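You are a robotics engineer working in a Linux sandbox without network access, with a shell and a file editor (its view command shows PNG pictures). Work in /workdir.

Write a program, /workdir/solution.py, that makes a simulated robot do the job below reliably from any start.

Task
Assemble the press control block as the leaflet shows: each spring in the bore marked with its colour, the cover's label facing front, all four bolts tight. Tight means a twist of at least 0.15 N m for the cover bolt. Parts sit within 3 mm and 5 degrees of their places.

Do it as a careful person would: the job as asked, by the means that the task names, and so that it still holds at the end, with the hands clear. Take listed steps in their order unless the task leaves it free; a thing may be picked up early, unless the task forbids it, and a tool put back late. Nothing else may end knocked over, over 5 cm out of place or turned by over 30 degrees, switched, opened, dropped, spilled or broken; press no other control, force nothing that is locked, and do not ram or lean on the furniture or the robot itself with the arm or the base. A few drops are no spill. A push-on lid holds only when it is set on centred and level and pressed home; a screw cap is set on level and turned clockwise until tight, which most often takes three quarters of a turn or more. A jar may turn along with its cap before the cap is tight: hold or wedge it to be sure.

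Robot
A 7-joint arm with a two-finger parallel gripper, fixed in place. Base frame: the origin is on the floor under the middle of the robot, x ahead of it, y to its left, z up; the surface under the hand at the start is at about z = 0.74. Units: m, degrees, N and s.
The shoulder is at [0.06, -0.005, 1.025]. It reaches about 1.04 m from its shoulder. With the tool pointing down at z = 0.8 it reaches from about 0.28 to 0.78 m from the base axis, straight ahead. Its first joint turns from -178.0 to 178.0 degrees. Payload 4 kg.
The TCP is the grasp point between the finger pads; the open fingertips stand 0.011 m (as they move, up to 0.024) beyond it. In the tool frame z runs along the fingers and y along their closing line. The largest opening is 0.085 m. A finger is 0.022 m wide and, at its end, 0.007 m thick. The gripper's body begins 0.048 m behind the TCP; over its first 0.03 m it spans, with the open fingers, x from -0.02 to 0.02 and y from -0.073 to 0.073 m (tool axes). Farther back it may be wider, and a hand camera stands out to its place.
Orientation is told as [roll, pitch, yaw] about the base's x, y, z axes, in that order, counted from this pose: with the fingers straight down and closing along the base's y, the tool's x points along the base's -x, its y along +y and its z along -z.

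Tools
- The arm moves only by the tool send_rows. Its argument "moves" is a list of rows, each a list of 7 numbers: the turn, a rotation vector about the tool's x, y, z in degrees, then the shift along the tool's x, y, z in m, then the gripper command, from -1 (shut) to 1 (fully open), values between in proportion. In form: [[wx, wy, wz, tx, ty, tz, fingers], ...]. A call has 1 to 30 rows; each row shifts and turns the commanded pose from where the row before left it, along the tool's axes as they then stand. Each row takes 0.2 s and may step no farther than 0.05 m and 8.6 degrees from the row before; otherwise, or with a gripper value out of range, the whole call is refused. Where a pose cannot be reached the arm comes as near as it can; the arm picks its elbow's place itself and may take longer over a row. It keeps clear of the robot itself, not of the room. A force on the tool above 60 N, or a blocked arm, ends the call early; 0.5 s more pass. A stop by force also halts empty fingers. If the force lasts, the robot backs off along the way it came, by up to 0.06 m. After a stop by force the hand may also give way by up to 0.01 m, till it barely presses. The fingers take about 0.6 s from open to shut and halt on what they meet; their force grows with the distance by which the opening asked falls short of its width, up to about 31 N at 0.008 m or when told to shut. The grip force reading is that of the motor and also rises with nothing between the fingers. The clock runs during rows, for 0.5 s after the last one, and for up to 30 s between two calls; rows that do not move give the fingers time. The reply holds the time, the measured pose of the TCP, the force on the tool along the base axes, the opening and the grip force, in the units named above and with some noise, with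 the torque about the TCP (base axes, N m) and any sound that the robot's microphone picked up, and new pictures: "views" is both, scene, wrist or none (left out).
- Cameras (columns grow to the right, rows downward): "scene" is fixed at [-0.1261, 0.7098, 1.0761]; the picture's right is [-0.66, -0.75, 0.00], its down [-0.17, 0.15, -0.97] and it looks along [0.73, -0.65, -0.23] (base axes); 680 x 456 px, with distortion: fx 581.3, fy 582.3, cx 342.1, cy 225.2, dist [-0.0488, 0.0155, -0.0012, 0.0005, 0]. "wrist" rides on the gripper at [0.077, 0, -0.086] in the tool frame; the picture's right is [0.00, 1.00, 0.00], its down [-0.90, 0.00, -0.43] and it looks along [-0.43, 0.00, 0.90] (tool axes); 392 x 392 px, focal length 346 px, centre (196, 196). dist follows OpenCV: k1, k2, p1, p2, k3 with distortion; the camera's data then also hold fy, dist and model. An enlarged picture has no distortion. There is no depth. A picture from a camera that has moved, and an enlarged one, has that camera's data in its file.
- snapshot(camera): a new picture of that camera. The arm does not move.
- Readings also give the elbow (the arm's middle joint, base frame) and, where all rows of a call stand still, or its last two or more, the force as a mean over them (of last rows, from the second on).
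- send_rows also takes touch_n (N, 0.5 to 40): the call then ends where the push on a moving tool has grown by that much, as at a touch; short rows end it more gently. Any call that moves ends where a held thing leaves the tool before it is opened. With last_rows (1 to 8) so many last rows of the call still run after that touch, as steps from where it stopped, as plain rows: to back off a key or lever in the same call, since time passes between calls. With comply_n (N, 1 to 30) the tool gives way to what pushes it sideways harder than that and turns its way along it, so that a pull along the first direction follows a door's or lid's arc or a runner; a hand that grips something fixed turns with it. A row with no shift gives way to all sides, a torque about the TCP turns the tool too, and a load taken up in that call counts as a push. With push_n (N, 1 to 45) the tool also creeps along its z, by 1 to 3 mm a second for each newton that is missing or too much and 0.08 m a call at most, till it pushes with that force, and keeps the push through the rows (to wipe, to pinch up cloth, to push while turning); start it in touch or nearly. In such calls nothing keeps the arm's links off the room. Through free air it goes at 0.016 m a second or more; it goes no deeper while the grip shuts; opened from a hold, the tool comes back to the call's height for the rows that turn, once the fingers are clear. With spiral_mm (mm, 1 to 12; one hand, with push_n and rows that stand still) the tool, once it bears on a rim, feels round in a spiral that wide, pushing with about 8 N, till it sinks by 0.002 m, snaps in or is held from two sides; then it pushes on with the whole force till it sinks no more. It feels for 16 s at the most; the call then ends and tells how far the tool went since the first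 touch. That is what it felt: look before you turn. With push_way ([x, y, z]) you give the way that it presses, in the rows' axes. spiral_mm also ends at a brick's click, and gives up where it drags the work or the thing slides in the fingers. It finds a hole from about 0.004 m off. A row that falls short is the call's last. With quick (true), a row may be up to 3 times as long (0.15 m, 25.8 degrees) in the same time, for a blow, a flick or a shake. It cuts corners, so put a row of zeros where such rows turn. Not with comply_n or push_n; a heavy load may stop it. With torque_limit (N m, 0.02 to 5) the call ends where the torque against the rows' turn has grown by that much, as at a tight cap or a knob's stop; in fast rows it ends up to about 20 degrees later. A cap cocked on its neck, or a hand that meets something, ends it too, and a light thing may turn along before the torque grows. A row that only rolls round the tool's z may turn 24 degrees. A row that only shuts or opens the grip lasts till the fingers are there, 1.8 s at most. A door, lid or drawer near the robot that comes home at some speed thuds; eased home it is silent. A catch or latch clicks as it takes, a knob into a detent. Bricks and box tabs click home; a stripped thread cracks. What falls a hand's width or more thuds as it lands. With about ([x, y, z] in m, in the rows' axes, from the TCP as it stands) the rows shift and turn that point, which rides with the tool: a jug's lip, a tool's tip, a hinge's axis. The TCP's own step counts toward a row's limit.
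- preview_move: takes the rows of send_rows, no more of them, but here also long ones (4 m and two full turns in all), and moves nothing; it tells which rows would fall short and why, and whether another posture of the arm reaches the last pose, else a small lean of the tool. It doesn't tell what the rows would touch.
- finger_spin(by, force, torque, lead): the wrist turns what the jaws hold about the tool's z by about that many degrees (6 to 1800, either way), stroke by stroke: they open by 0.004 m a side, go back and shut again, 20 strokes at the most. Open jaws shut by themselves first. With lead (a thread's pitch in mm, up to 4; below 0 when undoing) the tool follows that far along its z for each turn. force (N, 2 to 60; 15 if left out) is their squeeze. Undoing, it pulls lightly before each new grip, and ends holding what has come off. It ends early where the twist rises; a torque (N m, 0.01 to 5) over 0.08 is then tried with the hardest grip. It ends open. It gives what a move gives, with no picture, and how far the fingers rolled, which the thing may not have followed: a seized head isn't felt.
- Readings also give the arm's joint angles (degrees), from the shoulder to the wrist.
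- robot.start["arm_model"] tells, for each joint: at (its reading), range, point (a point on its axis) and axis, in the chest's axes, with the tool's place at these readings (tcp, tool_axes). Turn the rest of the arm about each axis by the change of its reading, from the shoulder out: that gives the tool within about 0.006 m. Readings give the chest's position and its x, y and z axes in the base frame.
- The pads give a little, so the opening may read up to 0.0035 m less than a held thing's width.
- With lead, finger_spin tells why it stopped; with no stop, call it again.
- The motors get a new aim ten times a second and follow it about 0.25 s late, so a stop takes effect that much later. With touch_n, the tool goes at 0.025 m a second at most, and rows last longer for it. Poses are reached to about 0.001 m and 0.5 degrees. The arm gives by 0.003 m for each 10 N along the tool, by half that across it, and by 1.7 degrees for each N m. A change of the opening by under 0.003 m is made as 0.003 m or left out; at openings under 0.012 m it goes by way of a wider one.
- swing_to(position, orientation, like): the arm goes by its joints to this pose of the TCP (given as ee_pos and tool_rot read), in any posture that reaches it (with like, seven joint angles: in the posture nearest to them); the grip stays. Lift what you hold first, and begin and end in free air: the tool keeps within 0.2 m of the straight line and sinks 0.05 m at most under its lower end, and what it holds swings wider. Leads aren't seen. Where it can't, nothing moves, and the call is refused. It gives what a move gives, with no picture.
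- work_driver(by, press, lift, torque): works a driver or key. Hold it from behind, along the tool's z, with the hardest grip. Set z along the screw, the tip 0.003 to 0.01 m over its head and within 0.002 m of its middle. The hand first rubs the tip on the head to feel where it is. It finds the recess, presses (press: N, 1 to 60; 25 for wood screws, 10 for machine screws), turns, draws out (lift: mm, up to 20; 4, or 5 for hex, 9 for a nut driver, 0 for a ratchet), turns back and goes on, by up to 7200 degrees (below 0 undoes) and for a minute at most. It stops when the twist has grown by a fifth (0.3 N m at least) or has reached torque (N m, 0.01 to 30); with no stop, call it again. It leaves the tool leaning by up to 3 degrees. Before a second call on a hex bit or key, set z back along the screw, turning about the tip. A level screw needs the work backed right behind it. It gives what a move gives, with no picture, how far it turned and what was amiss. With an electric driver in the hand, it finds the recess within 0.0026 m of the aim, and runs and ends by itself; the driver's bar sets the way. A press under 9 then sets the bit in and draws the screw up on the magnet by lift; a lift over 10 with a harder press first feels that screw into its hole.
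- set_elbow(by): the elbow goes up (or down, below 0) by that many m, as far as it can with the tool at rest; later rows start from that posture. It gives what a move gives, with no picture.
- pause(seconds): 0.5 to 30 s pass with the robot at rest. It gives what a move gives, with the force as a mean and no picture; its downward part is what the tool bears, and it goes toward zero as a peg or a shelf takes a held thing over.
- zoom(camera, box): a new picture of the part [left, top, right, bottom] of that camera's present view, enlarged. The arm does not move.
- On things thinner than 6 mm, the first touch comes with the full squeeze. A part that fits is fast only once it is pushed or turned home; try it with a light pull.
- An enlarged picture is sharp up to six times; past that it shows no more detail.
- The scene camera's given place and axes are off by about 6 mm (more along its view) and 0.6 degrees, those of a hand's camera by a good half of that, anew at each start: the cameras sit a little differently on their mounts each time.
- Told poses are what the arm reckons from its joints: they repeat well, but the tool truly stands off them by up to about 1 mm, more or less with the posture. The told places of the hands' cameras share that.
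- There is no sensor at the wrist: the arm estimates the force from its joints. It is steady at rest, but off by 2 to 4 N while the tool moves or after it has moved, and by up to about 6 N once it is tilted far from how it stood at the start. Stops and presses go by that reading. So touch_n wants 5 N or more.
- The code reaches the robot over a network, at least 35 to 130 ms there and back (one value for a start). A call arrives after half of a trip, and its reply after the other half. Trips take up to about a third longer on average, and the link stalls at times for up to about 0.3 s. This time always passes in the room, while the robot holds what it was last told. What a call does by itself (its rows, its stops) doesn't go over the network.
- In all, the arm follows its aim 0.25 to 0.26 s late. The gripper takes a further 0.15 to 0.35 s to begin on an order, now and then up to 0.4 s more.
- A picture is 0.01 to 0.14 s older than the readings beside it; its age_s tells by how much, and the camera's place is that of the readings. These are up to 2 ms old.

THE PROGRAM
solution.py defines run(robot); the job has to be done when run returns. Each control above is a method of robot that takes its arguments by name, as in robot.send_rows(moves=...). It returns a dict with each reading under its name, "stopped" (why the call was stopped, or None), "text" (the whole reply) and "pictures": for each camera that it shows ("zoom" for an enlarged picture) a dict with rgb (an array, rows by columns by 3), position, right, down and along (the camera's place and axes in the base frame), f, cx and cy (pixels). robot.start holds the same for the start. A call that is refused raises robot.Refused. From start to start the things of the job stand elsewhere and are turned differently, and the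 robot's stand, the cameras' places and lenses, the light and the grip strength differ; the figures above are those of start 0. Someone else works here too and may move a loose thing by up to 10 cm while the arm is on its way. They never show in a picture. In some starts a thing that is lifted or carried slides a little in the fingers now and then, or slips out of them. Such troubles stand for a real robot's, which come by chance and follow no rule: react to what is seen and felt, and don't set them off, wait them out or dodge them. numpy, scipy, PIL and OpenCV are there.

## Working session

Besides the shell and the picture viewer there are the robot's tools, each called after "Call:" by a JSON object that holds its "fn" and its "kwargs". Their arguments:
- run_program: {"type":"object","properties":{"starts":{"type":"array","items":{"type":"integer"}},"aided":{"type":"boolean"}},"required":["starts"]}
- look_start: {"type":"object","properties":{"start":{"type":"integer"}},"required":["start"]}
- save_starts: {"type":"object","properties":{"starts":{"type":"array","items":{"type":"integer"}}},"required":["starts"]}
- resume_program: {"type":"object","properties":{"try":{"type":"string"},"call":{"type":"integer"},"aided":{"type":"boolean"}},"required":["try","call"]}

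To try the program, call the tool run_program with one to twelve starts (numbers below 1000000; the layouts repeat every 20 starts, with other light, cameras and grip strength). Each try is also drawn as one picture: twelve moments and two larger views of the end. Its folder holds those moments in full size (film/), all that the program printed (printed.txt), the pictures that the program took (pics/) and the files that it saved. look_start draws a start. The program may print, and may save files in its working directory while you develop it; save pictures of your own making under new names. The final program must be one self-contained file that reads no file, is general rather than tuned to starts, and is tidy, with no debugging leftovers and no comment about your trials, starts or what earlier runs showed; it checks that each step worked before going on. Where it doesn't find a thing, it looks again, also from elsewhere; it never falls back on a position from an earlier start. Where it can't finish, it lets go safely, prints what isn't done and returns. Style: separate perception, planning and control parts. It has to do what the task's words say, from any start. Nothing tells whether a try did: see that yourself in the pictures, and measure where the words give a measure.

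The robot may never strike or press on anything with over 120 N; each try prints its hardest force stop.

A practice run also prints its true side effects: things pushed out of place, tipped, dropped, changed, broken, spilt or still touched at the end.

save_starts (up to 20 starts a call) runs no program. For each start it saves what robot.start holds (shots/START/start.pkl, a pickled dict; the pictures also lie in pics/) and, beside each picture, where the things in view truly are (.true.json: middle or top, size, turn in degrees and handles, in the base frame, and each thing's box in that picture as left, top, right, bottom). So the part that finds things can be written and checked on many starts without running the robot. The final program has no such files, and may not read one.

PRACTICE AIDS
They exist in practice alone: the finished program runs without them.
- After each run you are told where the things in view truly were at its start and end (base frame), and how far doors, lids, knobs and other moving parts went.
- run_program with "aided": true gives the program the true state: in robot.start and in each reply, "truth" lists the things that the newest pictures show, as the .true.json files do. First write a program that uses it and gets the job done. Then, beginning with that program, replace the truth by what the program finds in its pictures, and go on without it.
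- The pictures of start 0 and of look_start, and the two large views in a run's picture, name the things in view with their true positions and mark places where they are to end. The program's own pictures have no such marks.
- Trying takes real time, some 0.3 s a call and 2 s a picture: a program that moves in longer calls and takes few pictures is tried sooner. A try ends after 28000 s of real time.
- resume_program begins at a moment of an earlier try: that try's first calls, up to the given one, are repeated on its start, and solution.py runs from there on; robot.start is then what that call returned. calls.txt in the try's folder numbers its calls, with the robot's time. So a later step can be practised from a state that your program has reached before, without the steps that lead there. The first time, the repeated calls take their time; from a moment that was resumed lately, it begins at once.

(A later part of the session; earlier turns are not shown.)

```bash
cd /workdir && cat src/c_block.py src/d_survey.py src/e_close.py
```

```text
# ---- The block and the camera's mount ----

@dataclass
class Block(Frame):
    """The block's frame, with the place along it of each colour's bore."""
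    bore_y: dict

    @property
    def table(self):
        return float(self.origin[2] - BLOCK_SIZE[2])

    @property
    def solid(self):
        return Prism(self, tuple(BLOCK_SIZE[:2] / 2))

    def mark(self, colour):
        return self.point(MARK_X, self.bore_y[colour])


def find_marks(view, level, tolerance):
    """The round colour marks that could lie at this height, as (colour, place)."""
    marks = []
    for colour in COLOURS:
        mask = (view.shade(colour) * view.clear > 0.35).astype(np.uint8)
        for rim in cv2.findContours(mask, cv2.RETR_EXTERNAL, cv2.CHAIN_APPROX_NONE)[0]:
            rim = rim[:, 0]
            if len(rim) < 8 or rim.min() < 1 or rim.max() > len(mask) - 2:
                continue
            points = view.on_level(rim, level)
            moments = cv2.moments((points[:, :2] - points[0, :2]).astype(np.float32) / MM)
            if moments["m00"] <= 0:
                continue
            place = points[0] + np.array([moments["m10"], moments["m01"], 0]) / moments["m00"] * MM
            pixel = view.pixel_size(place)
            radii = np.linalg.norm(points - place, axis=1) + pixel / 2
            if (abs(radii.mean() - MARK_RADIUS) < tolerance * MARK_RADIUS + pixel / 2
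                    and radii.std() < 0.06 * MARK_RADIUS + 0.3 * pixel):
                marks.append((colour, place))
    return marks


def find_block(view, level):
    """The block, from its three marks in a row and the bores behind them; None if unseen."""
    marks = find_marks(view, level, tolerance=0.4)
    for first, middle, last in permutations(marks, 3):
        span = first[1] - last[1]
        if (len({first[0], middle[0], last[0]}) < 3
                or abs(np.linalg.norm(span) / (2 * BORE_PITCH) - 1) > 0.12
                or np.linalg.norm(last[1] + span / 2 - middle[1]) > 3 * MM):
            continue
        yaw = wrap(bearing(span) - 90)
        block = Block(middle[1] - turn_z(yaw) @ (MARK_X, 0, 0), yaw,
                      {first[0]: BORE_PITCH, middle[0]: 0.0, last[0]: -BORE_PITCH})
        behind, before = (np.array([block.point(MARK_X + x, y) for y in np.linspace(-0.09, 0.09, 30)
                                    for x in side * np.array([0.012, 0.02, 0.05, 0.065])])
                          for side in (1, -1))
        table = view.shade("table")
        if view.sample(table, behind).mean() < 0.25 < view.sample(table, before).mean():
            return block
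    return None


def sight_marks(view, block, reach):
    """Where the view shows the block's marks, if within `reach` of their places."""
    return {colour: locate(view, arc(MARK_RADIUS), place, MM)[0]
            for colour, place in find_marks(view, block.origin[2], tolerance=0.2)
            if flat_distance(place, block.mark(colour)) < reach}


def calibrate(views, block):
    """The camera's mount and the block's frame that agree with all sightings of the marks."""
    sightings = [(view, colour, view.project(place)) for view in views
                 for colour, place in sight_marks(view, block, reach=0.03).items()]
    if len({id(view) for view, _, _ in sightings}) < 0.7 * len(views):
        return None
    spread = np.array([5 * MM] * 3 + [0.008] * 3 + [0.03] * 3 + [5.0])

    def solution(scaled):
        values = scaled * spread
        return values[:6], replace(block, origin=block.origin + values[6:9],
                                   yaw=block.yaw + values[9])

    def misfit(scaled):
        mount, placed = solution(scaled)
        for view in views:
            view.set_mount(mount)
        gaps = [(view.project(placed.mark(colour)) - pixel) * view.pixel_size(placed.mark(colour))
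                for view, colour, pixel in sightings]
        return np.r_[np.ravel(gaps) / (0.3 * MM), scaled]

    fit = least_squares(misfit, np.zeros(10), loss="soft_l1", f_scale=2.0)
    if np.median(np.abs(fit.fun[:-10])) > 2.5:
        return None
    return solution(fit.x)


# ---- The survey of the bench ----

@dataclass
class Bench:
    """What stands on the table, and what has been put into the block."""
    block: Block
    leaflet: Leaflet = None
    cover: Frame = None
    racks: list = field(default_factory=list)
    key: list = field(default_factory=list)
    parts: list = field(default_factory=list)
    free: list = field(default_factory=list)
    filled: list = field(default_factory=list)
    covered: bool = False

    @property
    def cover_seat(self):
        return Frame(self.block.point(0, 0, COVER_SIZE[2]), self.block.yaw)

    def missing(self):
        """The kinds of which there are too few, on the table and in the block together."""
        kinds = [thing.kind for thing in self.parts + self.filled]
        return [kind for kind, count in PARTS_LIST.items() if kinds.count(kind) < count]

    def bodies(self):
        """The block and the cover."""
        cover = self.cover_seat if self.covered else self.cover
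        return [self.block.solid] + ([cover_solid(cover)] if cover else [])

    def small_things(self):
        parts = self.parts + [Part(seat.kind, seat.top(self.block)) for seat in self.filled]
        return self.key + [part.solid for part in parts]

    def solids(self):
        return self.bodies() + self.racks + self.small_things() + [self.leaflet] * bool(self.leaflet)

    def footprints(self):
        """What covers the table widely: the block, the cover, the leaflet and all behind it."""
        return self.bodies() + ([self.leaflet.footprint] if self.leaflet else [])

    def levels(self, kind, place):
        """The heights on which a part may rest at that place."""
        table = self.block.table
        levels = [table] + [solid.frame.origin[2] for solid in self.bodies() + self.racks
                            if solid.beside(place) < 0.01]
        in_rack = kind.raised and any(rack.beside(place) < -8 * MM for rack in self.racks)
        return levels + [table + kind.raised] * bool(in_rack)

    def lookalikes(self, kind, level):
        """The known things that could be taken for a part of this kind that rests at that level."""
        if kind.look == "grey":
            return self.solids()
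        beside = [body for body in self.bodies() if body.frame.origin[2] > level + MM]
        return beside + self.small_things() + [self.leaflet] * bool(self.leaflet)


def disc(radius):
    """A round filter kernel with a radius in cells."""
    ticks = np.arange(-np.ceil(radius), np.ceil(radius) + 1)
    return np.clip(radius + 0.5 - np.hypot(*np.meshgrid(ticks, ticks)), 0, 1).astype(np.float32)


class Chart:
    """Lays views over one another on level planes. A thing is sharp only at its own height."""

    HALF, CELL = np.array([0.4, 0.64]), 1.5 * MM

    def __init__(self, views, block):
        self.views = views
        self.table = block.table
        self.corner = Frame(block.point(*-self.HALF, -BLOCK_SIZE[2]), block.yaw)
        self.size = tuple(int(cells) for cells in 2 * self.HALF / self.CELL)
        self.clear = [view.clear for view in views]
        self.bare = self.mean("table", 0, unseen=0.5)
        self.clear = [view.clear * self.over_table(view) for view in views]

    def over_table(self, view):
        """One where the view looks at the table's top or at what stands on it."""
        bare = cv2.erode((self.bare > 0.9).astype(np.uint8), np.ones((7, 7), np.uint8))
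        rim = max(cv2.findContours(bare, cv2.RETR_EXTERNAL, cv2.CHAIN_APPROX_SIMPLE)[0],
                  key=cv2.contourArea)
        beyond = np.ones_like(view.clear)
        view.blot(beyond, np.array([self.place(cell, 0) for cell in cv2.convexHull(rim)[:, 0]]))
        return 1 - beyond

    def place(self, cell, height):
        return self.corner.point(cell[0] * self.CELL, cell[1] * self.CELL, height)

    def lay(self, view, image, height):
        lens = np.array([[view.focal, 0, view.centre[0] - 0.5],
                         [0, view.focal, view.centre[1] - 0.5], [0, 0, 1]])
        plane = np.c_[turn_z(self.corner.yaw)[:, :2] * self.CELL,
                      self.place((0, 0), height) - view.place]
        return cv2.warpPerspective(image, lens @ view.axes.T @ plane, self.size,
                                   flags=cv2.INTER_LINEAR | cv2.WARP_INVERSE_MAP)

    def sums(self, look, height, hiding=()):
        """The summed look at that height, and how many views see each cell past `hiding`."""
        total, count = 0, 0
        for view, clear in zip(self.views, self.clear):
            clear = clear.copy()
            for solid in hiding:
                view.blot(clear, solid.corners(self.table, 2 * MM))
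            total += self.lay(view, view.shade(look) * clear, height)
            count += self.lay(view, clear, height)
        return total, count

    def mean(self, look, height, unseen=0.0):
        total, count = self.sums(look, height)
        return np.where(count > 0.5, total / np.maximum(count, 0.5), unseen).astype(np.float32)

    def erase(self, image, solid, margin):
        """Clear the solid's footprint from the chart."""
        cells = self.corner.local(solid.corners(self.table, margin))[:, :2] / self.CELL
        cv2.fillConvexPoly(image, cv2.convexHull(cells.round().astype(np.int32)), 0)

    def boxes(self, mask, height, narrowest):
        """The upright boxes around the mask's patches, each with its longer side along y."""
        kernel = (disc(narrowest / 2 / self.CELL) > 0.5).astype(np.uint8)
        mask = cv2.morphologyEx(mask.astype(np.uint8), cv2.MORPH_OPEN, kernel)
        for rim in cv2.findContours(mask, cv2.RETR_EXTERNAL, cv2.CHAIN_APPROX_SIMPLE)[0]:
            middle, (across, along), angle = cv2.minAreaRect(rim)
            if across > along:
                across, along, angle = along, across, angle + 90
            yield Prism(Frame(self.place(middle, height), self.corner.yaw + angle),
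                        ((across + 1) * self.CELL / 2, (along + 1) * self.CELL / 2))

    def spots(self, look, height, radius, hiding):
        """How much each cell looks like the middle of a round top of that radius."""
        total, count = self.sums(look, height, hiding)
        inner, outer = disc(radius / self.CELL), disc((radius + 5 * MM) / self.CELL)
        gap = disc((radius + 1.5 * MM) / self.CELL)
        ring = outer - np.pad(gap, (len(outer) - len(gap)) // 2)
        within, around = (cv2.filter2D(total, -1, kernel) / np.maximum(
            cv2.filter2D(count, -1, kernel), 0.9 * kernel.sum()) for kernel in (inner, ring))
        return (within - around) * (cv2.filter2D(count, -1, ring) > 0.8 * ring.sum())


def find_leaflet(chart):
    """The leaflet, from the straight foot of the large patch that hides the table."""
    cell = 4 * chart.CELL
    hidden = cv2.resize(1 - chart.bare, None, fx=0.25, fy=0.25, interpolation=cv2.INTER_AREA)
    width, best = round(LEAFLET_WIDTH / cell), (0.55, None)
    pattern = np.zeros((width + 9 - width % 2, 27), np.float32)
    pattern[:, 11:13] = -1 / (2 * width)
    pattern[:, 13:] = -0.3 / (14 * 8)
    pattern[4:-4, 13:] = 1 / (14 * width)
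    for angle in np.arange(-45, 45, 0.5):
        turn = cv2.getRotationMatrix2D((hidden.shape[1] / 2, hidden.shape[0] / 2), angle, 1)
        turned = cv2.warpAffine(hidden, turn, hidden.shape[::-1], borderValue=0.5)
        _, score, _, foot = cv2.minMaxLoc(cv2.filter2D(turned, -1, pattern))
        if score > best[0]:
            foot = cv2.invertAffineTransform(turn) @ (foot[0] - 0.5, foot[1], 1)
            best = score, Leaflet(Frame(chart.place(4 * foot + 1.5, 0), chart.corner.yaw + angle))
    return best[1]


def cover_outline():
    x, y = COVER_SIZE[:2] / 2
    corners = [(-x, -y, 0), (x, -y, 0), (x, y, 0), (-x, y, 0)]
    return joined([arc(COVER_HOLE_RADIUS, (*hole, 0), count=20) for hole in BOLT_HOLES]
                  + [line(corners[i - 1], corners[i], (30, 12)[i % 2]) for i in range(4)])


def label_evidence(views, cover):
    """Above zero if the label is on the frame's front, below zero if it is on its back."""
    evidence = 0.0
    for view, side in product(views, (1, -1)):
        middle, flanks = (np.array([cover.point(-side * COVER_SIZE[0] / 2, y * MM, z * MM)
                                    for y in places for z in (-13, -16, -19)])
                          for places in (range(-30, 31, 4), (-72, -64, -56, 56, 64, 72)))
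        facing = unit(view.place - middle.mean(axis=0)) @ turn_z(cover.yaw) @ (-side, 0, 0)
        red = view.relative[..., 0].copy()
        if (facing > 0.15 and view.sample(view.clear, np.vstack([middle, flanks])).mean() > 0.95
                and view.sample(view.shade("blue"), flanks).mean() > 0.4):
            paler = np.log(view.sample(red, middle).mean() / np.median(view.sample(red, flanks)))
            evidence += side * facing * np.clip(2.5 * (paler - 0.6), -1, 1)
    return evidence


def find_cover(chart, bench):
    """The cover's frame, turned so that the label is most likely on its front."""
    blue = chart.mean("blue", COVER_SIZE[2])
    for solid in bench.footprints():
        chart.erase(blue, solid, 0.0)
    for box in chart.boxes(cv2.blur(blue, (3, 3)) > 0.7, COVER_SIZE[2], narrowest=0.018):
        if np.all(np.abs(2 * np.array(box.half) - COVER_SIZE[:2]) < (0.012, 0.02)):
            cover = box.frame
            return replace(cover, yaw=wrap(cover.yaw + 180 * (label_evidence(chart.views, cover) < 0)))
    return None


def find_racks(chart, bench):
    height = RACK_SIZES[:, 2].mean()
    white = chart.mean("white", height)
    for solid in bench.footprints():
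        chart.erase(white, solid, 8 * MM)
    white = cv2.morphologyEx(white, cv2.MORPH_CLOSE, np.ones((13, 13), np.uint8))
    racks = []
    for box in chart.boxes(white > 0.6, height, narrowest=0.027):
        if box.half[0] < 0.035 and box.half[1] > 0.1:
            size = min(RACK_SIZES, key=lambda size: abs(size[1] - 2 * box.half[1]))
            if abs(size[1] - 2 * box.half[1]) > 7 * MM:
                size = np.r_[2 * np.array(box.half), RACK_SIZES[:, 2].max()]
            racks.append(standing_box(box.frame, size, chart.table))
    return racks


def find_key(chart, bench):
    """The key's red handle and its stand."""
    red = chart.mean("red", KEY_HEIGHT - 9 * MM)
    for solid in bench.footprints():
        chart.erase(red, solid, 4 * MM)
    return [solid for handle in chart.boxes(red > 0.7, KEY_HEIGHT, narrowest=0.008)
            if handle.half[1] > 0.022 for solid in
            (replace(handle, radius=MM), standing_box(handle.frame, KEY_STAND_SIZE, chart.table))]


def find_parts(chart, bench):
    """The round parts that stand on the table or in a rack, the likeliest first."""
    tall = [solid for solid in (bench.block.solid, bench.leaflet) if solid]
    scores = {}
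    for kind, height, weight in [(CAGE, 54, 1.15), (POPPET, 54, 1.0), (DOWEL, 30, 1.0),
                                 (ORIFICE, 24, 1.4), (BOLT, 58, 1.35),
                                 *((spring, 35, 1.3) for spring in SPRINGS.values())]:
        hiding = tall + bench.racks * (kind.look == "grey")
        scores[kind] = weight * chart.spots(kind.look, height * MM, kind.radius, hiding)
        for solid in bench.footprints() + bench.key + bench.racks * (not kind.raised):
            chart.erase(scores[kind], solid, 0.6 * kind.radius)
    parts = []
    while True:
        kind = max(scores, key=lambda kind: scores[kind].max())
        _, best, _, cell = cv2.minMaxLoc(scores[kind])
        if best < 0.45:
            return parts
        place = chart.place(cell, kind.length)
        racked = any(rack.beside(place) < -10 * MM for rack in bench.racks)
        part = Part(kind, place + UP * kind.raised * racked)
        real = racked or kind is not BOLT
        for other in scores if real else [kind]:
            chart.erase(scores[other], part.solid, other.radius)
        if real:
            parts.append(part)


def find_free_spots(chart):
    """Places on the table with bare table all round, each with that patch's radius."""
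    room = cv2.distanceTransform((chart.bare > 0.6).astype(np.uint8), cv2.DIST_L2, 5) * chart.CELL
    return [(chart.place((x, y), 0), room[y, x]) for x in range(0, chart.size[0], 16)
            for y in range(0, chart.size[1], 16) if room[y, x] > 0.035]


def survey_bench(chart, known):
    """The bench with everything that the chart shows around the block."""
    bench = replace(known, leaflet=find_leaflet(chart) or known.leaflet, cover=None)
    if not bench.covered:
        bench.cover = find_cover(chart, bench)
    racks = find_racks(chart, bench)
    bench.racks = racks if len(racks) >= len(known.racks) else known.racks
    bench.key = find_key(chart, bench) or known.key
    bench.parts = find_parts(chart, bench)
    bench.free = find_free_spots(chart)
    return bench


# ---- Close looks ----

SURE_FIT = 0.5


def top_outline(kind):
    return joined(arc(radius, (0, 0, z), count=36) for radius, z in kind.rings)


def locate_part(view, part, reach):
    """The part's top, if the part stands within `reach` of where it was last seen."""
    kind = part.kind
    top, share = locate(view, top_outline(kind), part.top, reach)
    face = top + arc(0.75 * kind.radius).points
    painted = kind.look not in PAINTS or view.sample(view.shade(kind.look), face).mean() > 0.3
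    trace("locate", kind.name, share=share, moved=(top - part.top) / MM, painted=painted)
    return top if share > SURE_FIT and painted else None


def seated_offset(view, kind, top):
    """Where a part in its hole has its top, from the given place; None if none is seen there."""
    if kind in SPRINGS.values():
        coil, above = (view.sample(view.shade(kind.look), top + arc(4.6 * MM).points + UP * z).mean()
                       for z in (-2 * MM, 0.025))
        trace("seated", kind.name, coil=coil, above=above)
        return np.zeros(3) if coil > 0.35 and above < 0.2 else None
    outline = top_outline(kind)
    step = 1.5 * view.pixel_size(top)
    beside = unit(np.cross(UP, view.place - top))
    shifts = np.array([beside * aside + UP * z for aside in np.arange(-1.5 * MM, 1.6 * MM, step)
                       for z in np.arange(-9 * MM, 0.014, 1.5 * step)])
    rough = shifts[np.argmax(shift_scores(view, outline.placed(top), shifts))]
    shift, share = fit_outline([view], lambda shift: outline.placed(top + shift),
                               rough, (0.3 * MM, 0.3 * MM, 2 * MM))
    trace("seated", kind.name, share=share, shift=shift / MM)
    return shift if share > SURE_FIT else None


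def locate_cover(view, cover, reach):
    """The cover's frame, if the cover lies within `reach` of the given one."""
    outline = cover_outline()
    outline = outline.only(view.sample(
        view.clear, outline.placed(cover.origin, turn_z(cover.yaw)).points) > 0.9)
    if len(outline.points) < 40:
        return None
    shifts = level_shifts(reach, 1.5 * view.pixel_size(cover.origin))
    yaws = cover.yaw + np.arange(-2.5, 2.6, 0.5)
    scores = [shift_scores(view, outline.placed(cover.origin, turn_z(yaw)), shifts) for yaw in yaws]
    yaw, shift = np.unravel_index(np.argmax(scores), np.shape(scores))
    values, share = fit_outline([view], lambda v: outline.placed(v[:3], turn_z(v[3])),
                                (*cover.origin + shifts[shift], yaws[yaw]), (MM, MM, 2 * MM, 1))
    trace("cover", share=share, moved=(values[:3] - cover.origin) / MM, yaw=values[3] - cover.yaw)
    return Frame(values[:3], values[3]) if share > SURE_FIT else None


def block_under_cover(view, block):
    """The block, from the cover that lies on it; None if unseen."""
    level = block.origin[2] + COVER_SIZE[2]
    mask = (cv2.blur(view.shade("blue") * view.clear, (3, 3)) > 0.6).astype(np.uint8)
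    for rim in cv2.findContours(mask, cv2.RETR_EXTERNAL, cv2.CHAIN_APPROX_SIMPLE)[0]:
        points = view.on_level(rim[:, 0], level)[:, :2].astype(np.float32)
        middle, (across, along), angle = cv2.minAreaRect(points)
        if across > along:
            across, along, angle = along, across, angle + 90
        if np.all(np.abs(np.array([across, along]) - COVER_SIZE[:2]) < 0.02):
            yaw = block.yaw + wrap(2 * (angle - block.yaw)) / 2
            cover = locate_cover(view, Frame(np.r_[middle, level], yaw), 0.012)
            if cover and abs(cover.origin[2] - level) < 0.012:
                return replace(block, origin=np.r_[cover.origin[:2], block.origin[2]], yaw=cover.yaw)
    return None


def locate_hole(view, near):
    """The mouth of the cover's bolt hole near that place, if it is seen."""
    mouth, share = locate(view, arc(COVER_HOLE_RADIUS), near, 3 * MM)
    trace("hole", share=share, moved=(mouth - near) / MM)
    return mouth if share > SURE_FIT else None


def measure_cover_grip(view, pose, grip):
    """How the cover now sits in the hand; None if it isn't seen there.

    It can only slide in the plane of the pads and tilt about their closing line.
    """
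    top, axes = grip.top(pose), turn_z(pose.heading)
    outline = cover_outline().placed(np.zeros(3), turn_z(90))
    outline = outline.only(view.sample(view.clear, outline.placed(top, axes).points) > 0.9)

    def placed(values):
        return outline.placed(top + axes @ values[:3], axes @ turn_y(pose.lean - grip.lean + values[3]))

    shifts = np.array(list(product(np.arange(-3, 3.1, 0.5), (-0.4, 0, 0.4), np.arange(-10, 2, 0.5)))) * MM
    tilts = np.arange(-8, 8.1, 0.5)
    scores = [shift_scores(view, placed((0, 0, 0, tilt)), shifts @ axes.T) for tilt in tilts]
    tilt, shift = np.unravel_index(np.argmax(scores), np.shape(scores))
    values, share = fit_outline([view], placed, (*shifts[shift], tilts[tilt]), (0.5 * MM, MM, MM, 1))
    trace("grip", share=share, shift=values[:3] / MM, tilt=values[3])
    if share < SURE_FIT:
        return None
    lean = grip.lean - values[3]
    return Grip(lean, turn_y(lean - pose.lean) @ ((top - pose.place) @ axes + values[:3]))
```

```bash
cd /workdir && cat src/e_stray.py src/f_reach.py src/g_plan.py
```

```text
# ---- Parts that have fallen or have been moved ----

NEUTRAL_SHADE = 0.35


def find_leads(chart, bench, kind, most=5):
    """Places that show the kind's look where no known thing accounts for it, the likeliest first."""
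    body = bench.bodies()[-1 if bench.covered else 0]
    bases = [(0, None), (RACK_SIZES[:, 2].mean(), bench.racks),
             (body.frame.origin[2] - chart.table, [body])][:1 if kind.look == "grey" else 3]
    scores = {}
    for (base, supports), rise in product(bases, (kind.foot_radius, kind.length)):
        hiding = bench.lookalikes(kind, chart.table + base)
        score = chart.spots(kind.look, base + rise, kind.foot_radius, hiding)
        beside = np.ones_like(score)
        for solid in supports or []:
            chart.erase(beside, solid, 5 * MM)
        for solid in hiding:
            chart.erase(score, solid.footprint if solid is bench.leaflet else solid, MM)
        for colour in COLOURS:
            chart.erase(score, Prism(Frame(bench.block.mark(colour), 0), radius=MARK_RADIUS), 3 * MM)
        scores[base + rise] = score if supports is None else score * (1 - beside)
    leads = []
    while len(leads) < most:
        height = max(scores, key=lambda height: scores[height].max())
        _, best, _, cell = cv2.minMaxLoc(scores[height])
        if best < 0.2:
            break
        leads.append(chart.place(cell, height))
        trace("lead", kind.name, best=best, at=leads[-1] * 1000)
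        for score in scores.values():
            chart.erase(score, Prism(Frame(leads[-1], 0)), 0.025)
    return leads


def silhouette_probes(kind):
    """Points just inside and outside of a part's silhouette, and how much each counts.

    Each row holds the way along the axis, the way across it, the end's bulge, the way past the
    end and the weight.
    """
    half = kind.length / 2
    flanks = [(half - depth, side * (kind.radius_at(depth) + out * MM), 0, 0, weight / 16)
              for depth in np.linspace(2 * MM, kind.length - 2 * MM, 8) for side in (1, -1)
              for out, weight in ((-3.5, 0.25), (-1.3, 0.4), (1.3, -0.4), (3.5, -0.25))]
    ends = [(end * half, across * radius, end * radius, end * out * MM, weight / 6)
            for end, radius in ((1, kind.radius), (-1, kind.foot_radius)) for across in (-0.4, 0, 0.4)
            for out, weight in ((-1.6, 0.35), (1.3, -0.2), (3.5, -0.15))]
    return np.array(flanks + ends, float)


def silhouette_scores(views, images, probes, racks, middles, axes):
    """For each placing of a part: how much more of its look lies inside its outline than around."""
    along, across, bulge, past, weight = probes.T
    spine = middles[:, None] + along[:, None] * axes[:, None]
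    sunk = np.any([rack.distance(spine) < 0 for rack in racks], axis=0)
    total = 0
    for view, image in zip(views, images):
        rays = unit(middles - view.place)
        side = unit(np.cross(axes, rays) + 1e-9)
        ahead = past + bulge * np.abs(np.sum(axes * rays, axis=1, keepdims=True))
        points = spine + across[:, None] * side[:, None] + ahead[..., None] * np.cross(rays, side)[:, None]
        total += np.where(sunk, 0.4 * (weight > 0), view.sample(image, points)) @ weight
    return total / len(views)


def fit_silhouette(views, bench, kind, near):
    """The part, in any attitude, that fits the views best around that place, and its score."""
    images, table = [], bench.block.table
    for view in views:
        known = view.clear.copy()
        for solid in bench.lookalikes(kind, near[2]):
            view.blot(known, solid.corners(table, MM))
        image = NEUTRAL_SHADE + known * (view.shade(kind.look) - NEUTRAL_SHADE)
        images.append(cv2.GaussianBlur(image, (0, 0), 0.7 * MM / view.pixel_size(near)))
    ticks = np.arange(-0.036, 0.037, 2 * MM)
    grid = near + np.array(list(product(ticks, ticks, ticks)))
    grid = grid[grid[:, 2] > table + 3 * MM]
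    filled = np.min([view.sample(image, grid) for view, image in zip(views, images)], axis=0)
    if filled.max() < NEUTRAL_SHADE + 0.05:
        return None, 0.0
    random, probes = np.random.default_rng(0), silhouette_probes(kind)
    middles = random.choice(grid[filled > (NEUTRAL_SHADE + filled.max()) / 2], 6000)
    axes = unit(random.normal(size=middles.shape))
    for spread in 4 * MM * 0.72 ** np.arange(9):
        scores = silhouette_scores(views, images, probes, bench.racks, middles, axes)
        reach = kind.length / 2 * np.abs(axes[:, 2]) + kind.foot_radius * np.hypot(*axes[:, :2].T)
        scores -= 0.05 * np.maximum(table - MM + reach - middles[:, 2], 0) / MM
        best = np.argsort(-scores)[:40]
        middle, axis, score = middles[best[0]], axes[best[0]], scores[best[0]]
        middles, axes = np.repeat(middles[best], 40, axis=0), np.repeat(axes[best], 40, axis=0)
        middles = middles + random.normal(0, spread, middles.shape)
        axes = unit(axes + random.normal(0, 1.5 * spread / kind.length, axes.shape))
        axes[::4] *= -1
        middles[0], axes[0] = middle, axis
    return Part(kind, middle + axis * kind.length / 2, axis), score


def settled(bench, part):
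    """The part as it must rest if it is about upright or flat, and about on a level top."""
    kind = part.kind
    tilt = min((0, kind.lying_tilt, 180), key=lambda tilt: abs(tilt - part.tilt))
    if abs(tilt - part.tilt) > 8:
        return part
    axis = turn_z(bearing(part.axis)) @ turn_y(tilt) @ UP
    exact = Part(kind, part.middle + axis * kind.length / 2, axis)
    level = min(bench.levels(kind, part.middle), key=lambda level: abs(level - exact.lowest))
    return exact.resting(level) if abs(level - exact.lowest) < 4 * MM else part


def find_standing(views, bench, kind, near):
    """The part that stands near that place on its foot or on its top, by the rings on its end."""
    best = SURE_FIT, None
    for level in bench.levels(kind, near):
        rough = views[0].on_level(views[0].project(near), level + kind.length)
        end, _ = locate(views[0], top_outline(kind), rough, 0.014)
        shift, share = fit_outline(views, lambda xy: top_outline(kind).placed(end + (*xy, 0)), (0, 0), (MM, MM))
        trace("standing", kind.name, level=level * 1000, share=share)
        if share > best[0]:
            best = share, Part(kind, end + (*shift, 0))
    return best[1]


def top_end_first(view, part):
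    return part


def identify(views, bench, kind, near):
    """The part of this kind that the close views show near that place; None if there is none."""
    if kind.look == "grey" and (part := find_standing(views, bench, kind, near)):
        return part
    part, score = fit_silhouette(views, bench, kind, near)
    trace("silhouette", kind.name, score=score)
    if score < 0.42:
        return None
    if kind.ends_alike and part.tilt > 90:
        part = part.reversed()
    return top_end_first(views[0], settled(bench, part))


# ======================================================================================
# Planning
# ======================================================================================

SHOULDER = np.array([0.06, 0.0, 1.025])
UPPER_ARM, FOREARM, WRIST_TO_TCP = 0.4208, 0.3143, 0.3095
LONGEST_STRETCH = 0.715
STEEPEST_UPPER_ARM = 80.0   # nearer to upright, the shoulder may swing round to its stop
WRIST_BEND_RANGE, WRIST_ROLL_LIMIT = (10.0, 110.0), 140.0
NADIR_LEAN = 25.4


def natural_heading(place):
    """The heading with the wrist in the middle of its roll and the camera on the far side."""
    return bearing(place - SHOULDER) + 180.0


def unwound(pose):
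    """The same pose with its heading counted from the middle of the wrist's roll."""
    natural = natural_heading(pose.place)
    return replace(pose, heading=natural + wrap(pose.heading - natural))


def reachable(pose, slack=0.0):
    """Whether the arm, with its elbow up, takes the pose with some of its range to spare."""
    along = pose.axes[:, 2]
    wrist = pose.place - WRIST_TO_TCP * along - SHOULDER
    stretch, radius = np.linalg.norm(wrist), np.hypot(*wrist[:2])
    if not (0.28 < stretch < LONGEST_STRETCH + slack and radius > 0.14):
        return False
    rise = np.arcsin(wrist[2] / stretch) + np.arccos(
        (UPPER_ARM ** 2 + stretch ** 2 - FOREARM ** 2) / (2 * UPPER_ARM * stretch))
    elbow = UPPER_ARM * np.r_[np.cos(rise) * wrist[:2] / radius, np.sin(rise)]
    bend = np.degrees(np.arccos(np.clip(unit(wrist - elbow) @ along, -1, 1)))
    return np.degrees(rise) < STEEPEST_UPPER_ARM and WRIST_BEND_RANGE[0] < bend < WRIST_BEND_RANGE[1]


def viewpoint(target, distance, heading, lean):
    """The pose from which the camera looks straight at the target from that distance."""
    axes = Pose(target, heading, lean).axes
    return Pose(target - axes @ (CAMERA_PLACE + distance * CAMERA_ALONG), heading, lean)


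def overview(target, height):
    """The most upright view of the target, from that height over it, that the arm reaches."""
    for lean in NADIR_LEAN + np.array(sorted(range(-39, 50, 3), key=abs)):
        distance = height / np.cos(np.radians(lean - NADIR_LEAN))
        pose = viewpoint(target, distance, natural_heading(target), lean)
        if reachable(pose):
            return pose
    return None


def search_poses():
    """High views over the whole bench, from its middle outward."""
    targets = [SHOULDER * (1, 1, 0) + turn_z(angle) @ (radius, 0, NOMINAL_TABLE)
               for radius in (0.52, 0.72) for angle in (10, 45, -25, 80, -60)]
    return [pose for pose in (overview(target, 0.52) for target in targets) if pose]


def calibration_poses(block):
    """Views of the block's marks from all sides."""
    target = block.point(MARK_X, 0)
    poses = [viewpoint(target, distance, natural_heading(target) + twist, lean)
             for twist, lean, distance in ((0, 22, 0.27), (-45, 15, 0.3), (-90, 35, 0.22),
                                           (-90, 0, 0.22), (0, 0, 0.24), (45, 15, 0.3),
                                           (90, 0, 0.22), (90, 35, 0.22))]
    return [pose for pose in poses if reachable(pose)]


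def survey_poses(block):
    """Overlapping views of the table all round the block."""
    lanes = np.linspace(0.43, -0.43, 6)
    spots = [(-0.13, y) for y in lanes] + [(0.11, y) for y in lanes[::-1]]
    poses = [overview(block.point(x, y, -BLOCK_SIZE[2]), 0.43) for x, y in spots]
    return [pose for pose in poses if pose]


# ---- Clearance ----

ROOMY, CRAMPED = 6 * MM, 1.5 * MM
FINGER_GAP, RELEASE_GAP = 4 * MM, 3 * MM
LEAST_ENTRY = 5 * MM
TRAVEL_HEIGHT = 0.07    # of the lowest point of hand and load: over every loose part
LEANS = (0, 10, 18, 25, 31, 37, 43)


@lru_cache(maxsize=64)
def hand_spheres(opening):
    """Spheres that cover the hand, as rows of x, y, z and radius in the tool's frame."""
    spheres = [(x, side * y, z, 0) for low, high in finger_boxes(opening) for side in (1, -1)
               for x, y, z in product(*map(np.linspace, low, high, (6, 3, 3)))]
    for half, z in ((opening / 2 + 0.031, -0.048), (max(0.066, opening / 2 + 0.031), -0.065)):
        spheres += [(x, y, z, 0) for x in (-0.02, 0, 0.02) for y in np.linspace(-half, half, 11)]
    spheres += [(0, 0, z, 0.05) for z in (-0.12, -0.16, -0.2, -0.25, -0.31)]
    return np.array(spheres + [(0.083, 0, -0.098, 0.033), (0.05, 0, -0.125, 0.025)])


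def cover_spheres(cover):
    width, length, height = COVER_SIZE
    return np.array([(*cover.point(x, y, z), 0) for y in np.linspace(-length / 2, length / 2, 13)
                     for x in (-width / 2, 0, width / 2) for z in (0, -height)])


@dataclass
class Grasp:
    """How a thing is taken: the pose, the thing's width and spheres, and the fingers' gap to it."""
    pose: Pose
    width: float
    spheres: np.ndarray
    gap: float = FINGER_GAP
    grip: Grip = None

    @property
    def held_spheres(self):
        """The thing's spheres in the tool's frame."""
        return np.c_[(self.spheres[:, :3] - self.pose.place) @ self.pose.axes, self.spheres[:, 3]]


def clearance(poses, spheres, solids, table):
    """For each pose, how near the spheres come to the solids or the table."""
    points = np.array([pose.place + spheres[:, :3] @ pose.axes.T for pose in poses])
    gaps = points[..., 2] - table
    for solid in solids:
        gaps = np.minimum(gaps, solid.distance(points))
    return (gaps - spheres[:, 3]).min(axis=1)


def with_room(bench, poses, spheres):
    """Those of the poses that keep well clear of everything."""
    return [pose for pose in poses if pose and
            clearance([pose], spheres, bench.solids(), bench.block.table)[0] > 0.02]


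def in_sight(pose, opening, point, radius):
    """Whether the camera sees a disc at that point past the fingers and what they hold."""
    rim = (point + arc(radius + 3 * MM, count=8).points - pose.place) @ pose.axes
    seen = (rim - CAMERA_PLACE) @ CAMERA_AXES
    rays = CAMERA_PLACE + np.linspace(0.2, 1, 60)[:, None, None] * (rim - CAMERA_PLACE)
    rays[..., 1] = np.abs(rays[..., 1])
    return np.all(np.abs(seen[:, :2]) < 0.52 * seen[:, 2:]) and not any(
        np.all((rays >= (low[0], 0, low[2])) & (rays <= high), axis=-1).any()
        for low, high in finger_boxes(opening))


# ---- Routes ----

def polar(pose):
    """Bearing, radius and height about the shoulder, then the wrist's roll and the lean."""
    natural = natural_heading(pose.place)
    return np.array([natural - 180, flat_distance(pose.place, SHOULDER), pose.place[2],
                     pose.heading - natural, pose.lean])


def from_polar(angle, radius, z, roll, lean):
    return Pose(SHOULDER * (1, 1, 0) + turn_z(angle) @ (radius, 0, z), angle + 180 + roll, lean)


def sweep(start, goal):
    """Poses on the arc about the shoulder from one pose to the other."""
    count = int(max(np.linalg.norm(goal.place - start.place) / 0.042,
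                    np.hypot(goal.heading - start.heading, goal.lean - start.lean) / 7)) + 1
    return [from_polar(*values) for values in np.linspace(polar(start), polar(goal), count + 1)[1:]]


def climb(pose, height, widest):
    """Poses that lead straight up from the pose, then in or out as far as the reach demands."""
    poses = [pose.at_height(z) for z in np.arange(pose.place[2], height, 0.01)]
    poses = [pose for pose in poses if reachable(pose, slack=5 * MM)][-1:]
    angle, radius, z, roll, lean = polar(pose)
    for shift in sorted(np.arange(-50, 30) * 0.01, key=abs):
        top = from_polar(angle, min(radius, widest) + shift, max(z, height), roll, lean)
        if reachable(top):
            return poses + [top] if shift or widest < radius else [top]
    return poses + [pose.at_height(max(z, height))]


def plan_route(bench, start, goal, spheres):
    """Poses that lead up, over everything on the bench and down to the goal."""
    solids, table = bench.solids(), bench.block.table
    ends = clearance([start, goal], spheres, solids, table)
    enough = np.clip(ends.min() - MM, 7 * MM, 0.012)
    if np.linalg.norm(goal.place - start.place) < 0.12:
        direct = [start.toward(goal, share) for share in np.linspace(0, 1, 12)]
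        if clearance(direct, spheres, solids, table).min() > enough and all(map(reachable, direct[1:])):
            return [goal]
    hanging = np.array([np.max(spheres[:, 3] - spheres[:, :3] @ pose.axes[2]) for pose in (start, goal)])
    best = (-np.inf, None)
    for lift, widest in ((0, 1), (0.035, 1), (0.07, 1), (0.07, 0.62), (0.07, 0.48), (0.14, 0.48),
                         (0.22, 1), (0.22, 0.42)):
        up, down = (climb(pose, table + TRAVEL_HEIGHT + lift + hang, widest)
                    for pose, hang in zip((start, goal), hanging))
        across = up + sweep(up[-1], down[-1]) + down[-2::-1]
        stations = [a.toward(b, share) for a, b in zip(across, across[1:]) for share in (0, 0.5, 1)]
        room = clearance(stations, spheres, solids, table).min()
        room -= 0.004 * sum(not reachable(pose, slack=8 * MM) for pose in across)
        route = across[:1] + across + [goal]    # the doubled pose keeps the corner from being cut
        if room > 0.012:
            return route
        if room > best[0]:
            best = room, route
    return best[1]


# ---- Grasps and placings ----

def headings_at(place, step=10):
    return natural_heading(place) + np.arange(-130, 131, step)


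def roll_of(pose):
    return abs(pose.heading - natural_heading(pose.place))


def top_grip(width, depth, lean, ahead=0.0):
    """The grip whose pads cover `depth` of an upright thing, `ahead` of its middle."""
    along = Pose(UP, 0, lean).axes[:, 2]
    pads = fingertip(width) - depth / 2 * np.cos(np.radians(lean))
    return Grip(lean, pads * along + (ahead, 0, depth / 2))


def workable(pose, rise):
    """Whether the arm takes the pose and can go straight up from it."""
    return roll_of(pose) < WRIST_ROLL_LIMIT and all(
        reachable(pose.moved(UP * z)) for z in (0, rise))


def cramp_cost(room):
    return (2 * np.maximum(ROOMY - room, 0) + 0.1 * np.maximum(0.02 - room, 0)) / MM


def plan_placing(bench, seat, grip):
    """The heading for putting the part in, how far over its seat it is let go, and the cost."""
    block, kind = bench.block, seat.kind
    top, width = seat.top(block), 2 * kind.radius
    spheres = hand_spheres(width + 2 * RELEASE_GAP)
    solids = [solid for solid in bench.solids() if solid.distance(top) < 0.13]
    highest = block.origin[2] + kind.mouth + kind.length - LEAST_ENTRY - top[2]
    drops = np.linspace(MM, min(highest, 0.024), 8)
    best = None
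    for heading in headings_at(top):
        hover = grip.pose(seat.hover(block), heading)
        if not (reachable(hover) and reachable(grip.pose(top, heading))):
            continue
        if kind is not BOLT and not any(in_sight(hover, width, block.mark(colour), MARK_RADIUS)
                                        for colour in COLOURS):
            continue
        room = clearance([grip.pose(top + UP * drop, heading) for drop in drops],
                         spheres, solids, block.table)
        askew = abs(wrap(2 * (heading - block.yaw - 90))) / 2
        costs = ((0.3 * drops + 1.5 * np.maximum(2.5 * MM - room, 0)) / MM
                 + 0.03 * askew + 0.01 * roll_of(hover))
        for drop, cost in zip(drops[room > MM], costs[room > MM]):
            if best is None or cost < best[2]:
                best = heading, drop, cost
    return best


def grasps_of(bench, part):
    """For each grip that has room at the part: its cost, its best heading and the grip."""
    kind, width = part.kind, 2 * part.kind.radius
    others = replace(bench, parts=[other for other in bench.parts if other is not part])
    solids = [solid for solid in others.solids() if solid.distance(part.top) < 0.2]
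    spheres = hand_spheres(width + 2 * FINGER_GAP)
    for aheads in ((0,), (4 * MM, -4 * MM, 7 * MM, -7 * MM)):
        roomy = False
        for lean, ahead in product(LEANS, aheads):
            grip = top_grip(width, kind.grip_depth, lean, ahead)
            poses = [grip.pose(part.top, heading) for heading in headings_at(part.top)]
            poses = [pose for pose in poses if workable(pose, 0.07)]
            if not poses:
                continue
            room = clearance(poses, spheres, solids, bench.block.table)
            costs = (cramp_cost(room) + [0.015 * roll_of(pose) for pose in poses]
                     + 0.12 * lean + 0.5 * abs(ahead) / MM)
            best = np.argmin(costs)
            roomy |= room[best] > ROOMY and lean >= 18
            if room[best] > CRAMPED:
                yield costs[best], poses[best].heading, grip
        if roomy:
            return


def plan_transfer(bench, seat, parts):
    """The one of these parts that is best taken for the seat, its grasp's heading and the grip."""
    grasps = sorted(((*grasp, part) for part in parts for grasp in grasps_of(bench, part)),
                    key=lambda grasp: grasp[0])
    placings, least, best = {}, np.inf, None
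    for cost, heading, grip, part in grasps:
        if cost + 1 > least:
            break
        key = (grip.lean, *grip.offset)
        if key not in placings:
            placings[key] = plan_placing(bench, seat, grip)
        if placings[key] and cost + placings[key][2] < least:
            least, best = cost + placings[key][2], (part, heading, grip)
    return best


def look_pose(bench, part, heading, grip):
    """The pose straight over the grasp, with the fingers clear of anything that may stand there."""
    rise = max(0.022, bench.block.table + 0.065 - part.top[2]) + part.kind.grip_depth
    return grip.pose(part.top + UP * rise, heading)


def assembly_seats(block):
    """The seats of what goes under the cover, in the leaflet's order."""
    bores = [((0.0, block.bore_y[colour]), colour) for colour in COLOURS]
    return ([Seat(kind, hole, f"{kind.name} in the {colour} bore")
             for kind in (CAGE, POPPET) for hole, colour in bores]
            + [Seat(SPRINGS[colour], hole, f"{colour} spring") for hole, colour in bores]
            + [Seat(ORIFICE, ORIFICE_HOLE, "orifice")]
            + [Seat(DOWEL, hole, f"dowel {number}") for number, hole in enumerate(DOWEL_HOLES, 1)])


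def bolt_seats():
    """The bolts' seats, crosswise."""
    return [Seat(BOLT, hole, f"bolt {number}") for number, hole in enumerate(BOLT_HOLES, 1)]


def plan_cover(bench):
    """The grip for the cover and the tool's heading from the cover's yaw; None if there is no room."""
    cover, block = bench.cover, bench.block
    seat = block.point(0, 0, COVER_SIZE[2])
    solids = replace(bench, cover=None).solids()
    best = None
    for lean, turn in product((0, 10, 18, 25, -10), (90, -90)):
        grip = top_grip(COVER_SIZE[0], 0.02, lean, ahead=3 * MM)
        take = unwound(grip.pose(cover.origin, cover.yaw + turn))
        put = unwound(grip.pose(seat, block.yaw + turn))
        if not (reachable(take) and reachable(take.moved(UP * 0.08)) and roll_of(take) < 165
                and workable(put, 0.06)):
            continue
        for gap in (7 * MM, 3 * MM):
            room = clearance([take], hand_spheres(COVER_SIZE[0] + 2 * gap), solids, block.table)[0]
            cost = 0.2 * abs(lean) + 0.03 * roll_of(take) + (2 * max(ROOMY - room, 0) - gap / 2) / MM
            if room > CRAMPED and (best is None or cost < best[0]):
                best = cost, grip, turn, gap
    return best and best[1:]


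def side_views(bench, cover):
    """Views from which one of the cover's long sides is seen, the easiest first."""
    poses = []
    for turn, lean in product(range(0, 360, 20), (0, 12, 40, 52)):
        pose = unwound(viewpoint(cover.point(0, 0, -0.016), 0.27, cover.yaw + turn, lean))
        facing = abs(pose.axes @ CAMERA_ALONG @ turn_z(cover.yaw)[:, 0])
        if facing > 0.2 and workable(pose, 0):
            poses.append((0.004 * roll_of(pose) - min(facing, 0.4), pose))
    return with_room(bench, [pose for _, pose in sorted(poses, key=lambda entry: entry[0])],
                     hand_spheres(FULL_OPENING))


# ---- Standing a fallen part up ----

TURNING_LEANS = (-25, -20, -10, 0, 15, 30, 45, 65, 70)
LEAST_COVER = 6 * MM


def close_views(bench, target):
    """Up to three views of the target from different sides, the steepest first."""
    poses = [viewpoint(target, 0.24, natural_heading(target) + twist, lean)
             for twist in (0, -40, 40, -80, 80) for lean in (NADIR_LEAN, 0, 12, 38, 50, 62)]
    chosen = []
    for pose in sorted(with_room(bench, filter(reachable, poses), hand_spheres(FULL_OPENING)),
                       key=lambda pose: abs(pose.lean - NADIR_LEAN) + 0.05 * roll_of(pose)):
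        ray = pose.axes @ CAMERA_ALONG
        if all(ray @ other.axes @ CAMERA_ALONG < np.cos(np.radians(23)) for other in chosen):
            chosen.append(pose)
    return chosen[:3]


def crosswise_grasps(part):
    """Grasps across the part: each with its cost, its width and the lean for setting the part down.

    The part is set down upright if the hand can turn that far, and lying otherwise.
    """
    kind, width = part.kind, 2 * part.kind.radius
    depths = np.arange(0.5 * MM, kind.length, MM)
    depths = depths[kind.radius_at(depths) == kind.radius]
    azimuths = [bearing(part.axis)] if 3 < part.tilt < 177 else range(0, 360, 30)
    for side, lean, tilt in product((1, -1), TURNING_LEANS, (0, kind.lying_tilt)):
        down = lean + side * (part.tilt - tilt)
        poses = [unwound(Pose(part.middle, azimuth + 90 + 90 * side, lean)) for azimuth in azimuths]
        if not TURNING_LEANS[0] - 1 < down < TURNING_LEANS[-1] + 2:
            continue
        axis = part.axis @ poses[0].axes
        across = np.array([-axis[2], 0, axis[0]]) * np.copysign(1, axis[0])
        for depth, beyond in product(np.arange(0, kind.length + MM, 4 * MM), np.arange(-6, 11, 1.5) * MM):
            top = (0, 0, fingertip(width)) + depth * axis - beyond * across
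            x, _, z = (top - np.outer(depths, axis)).T
            held = depths[(np.abs(x) < 0.0105) & (np.abs(fingertip(width) - 0.014 - z) < 0.013)]
            if len(held) * MM >= LEAST_COVER and min(top[2], top[2] - kind.length * axis[2]) > -0.032:
                cost = (20 * (tilt > 0) + 0.4 * max(16 - len(held), 0) + 0.02 * abs(lean)
                        + 0.08 * abs(held.mean() - kind.length / 2) / MM)
                for pose in poses:
                    yield cost + 0.02 * roll_of(pose), replace(pose, place=part.top - pose.axes @ top), width, down


def endwise_grasps(part):
    """Grasps of a lying part by its two ends, for taking it away from a wall."""
    width = part.kind.length
    if abs(part.tilt - 90) < 12:
        for turn, lean, ahead, beyond in product((90, -90), TURNING_LEANS, range(-8, 9, 4), (2, 3.5, 5, 8, 12)):
            pose = unwound(Pose(part.middle, bearing(part.axis) + turn, lean))
            pose = pose.moved(-pose.axes @ (ahead * MM, 0, fingertip(width) - beyond * MM))
            yield (30 + 0.05 * abs(lean) + 0.3 * abs(ahead) - 0.5 * beyond + 0.02 * roll_of(pose),
                   pose, width, lean)


def carried(part, taken, pose):
    """The part that was taken at one pose, with the tool at another."""
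    turn = pose.axes @ taken.axes.T
    return Part(part.kind, pose.place + turn @ (part.top - taken.place), turn @ part.axis)


def resting_pose(part, taken, spot, heading, lean):
    """The pose at which the part, as it was taken, rests on that spot."""
    pose = Pose(spot, heading, lean)
    moved = carried(part, taken, pose)
    return pose.moved(np.r_[(spot - moved.middle)[:2], spot[2] - moved.lowest])


def plan_setting_down(bench, part, taken, width, lean):
    """The nearest pose with that lean that sets the held part on free table; None if there is none."""
    solids, spheres = bench.solids(), hand_spheres(width + 2 * FINGER_GAP)
    for spot, _ in sorted(bench.free, key=lambda free: flat_distance(free[0], part.top)
                          - 3 * min(free[1], 0.07)):
        if not 0.36 < flat_distance(spot, SHOULDER) < 0.68 or min(
                solid.distance(spot) for solid in solids) < 0.04:
            continue
        poses = [resting_pose(part, taken, spot, natural_heading(spot) + twist, lean)
                 for twist in (0, -25, 25, -50, 50)]
        for pose in poses:
            if workable(pose, 0.06) and clearance([pose], spheres, solids, -np.inf)[0] > 0.012:
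                return pose
    return None


def plan_righting(bench, part):
    """The grasp and the pose of release that stand the part on free table, or bring that nearer."""
    bench = replace(bench, parts=[other for other in bench.parts if other is not part])
    table = bench.block.table
    solids = [solid for solid in bench.solids() if solid.distance(part.top) < 0.4]
    ends = [part, part.reversed()] if part.kind.ends_alike else [part]
    options = [(*grasp, end) for end in ends for grasp in (*crosswise_grasps(end), *endwise_grasps(end))]
    hopeless = set()
    for _, pose, width, lean, end in sorted(options, key=lambda option: option[0]):
        down = resting_pose(end, pose, np.r_[0, 0, table], 0, lean)
        if (round(lean) in hopeless or clearance([pose, down], hand_spheres(width), [], table).min() < MM
                or not workable(pose, 0.05)):
            continue
        for gap in (FINGER_GAP, 2.5 * MM):
            if clearance([pose], hand_spheres(width + 2 * gap), solids, -np.inf)[0] > CRAMPED:
                if down := plan_setting_down(bench, end, pose, width, lean):
                    return Grasp(pose, width, end.spheres, gap), down
                hopeless.add(round(lean))
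                break
    return None
```

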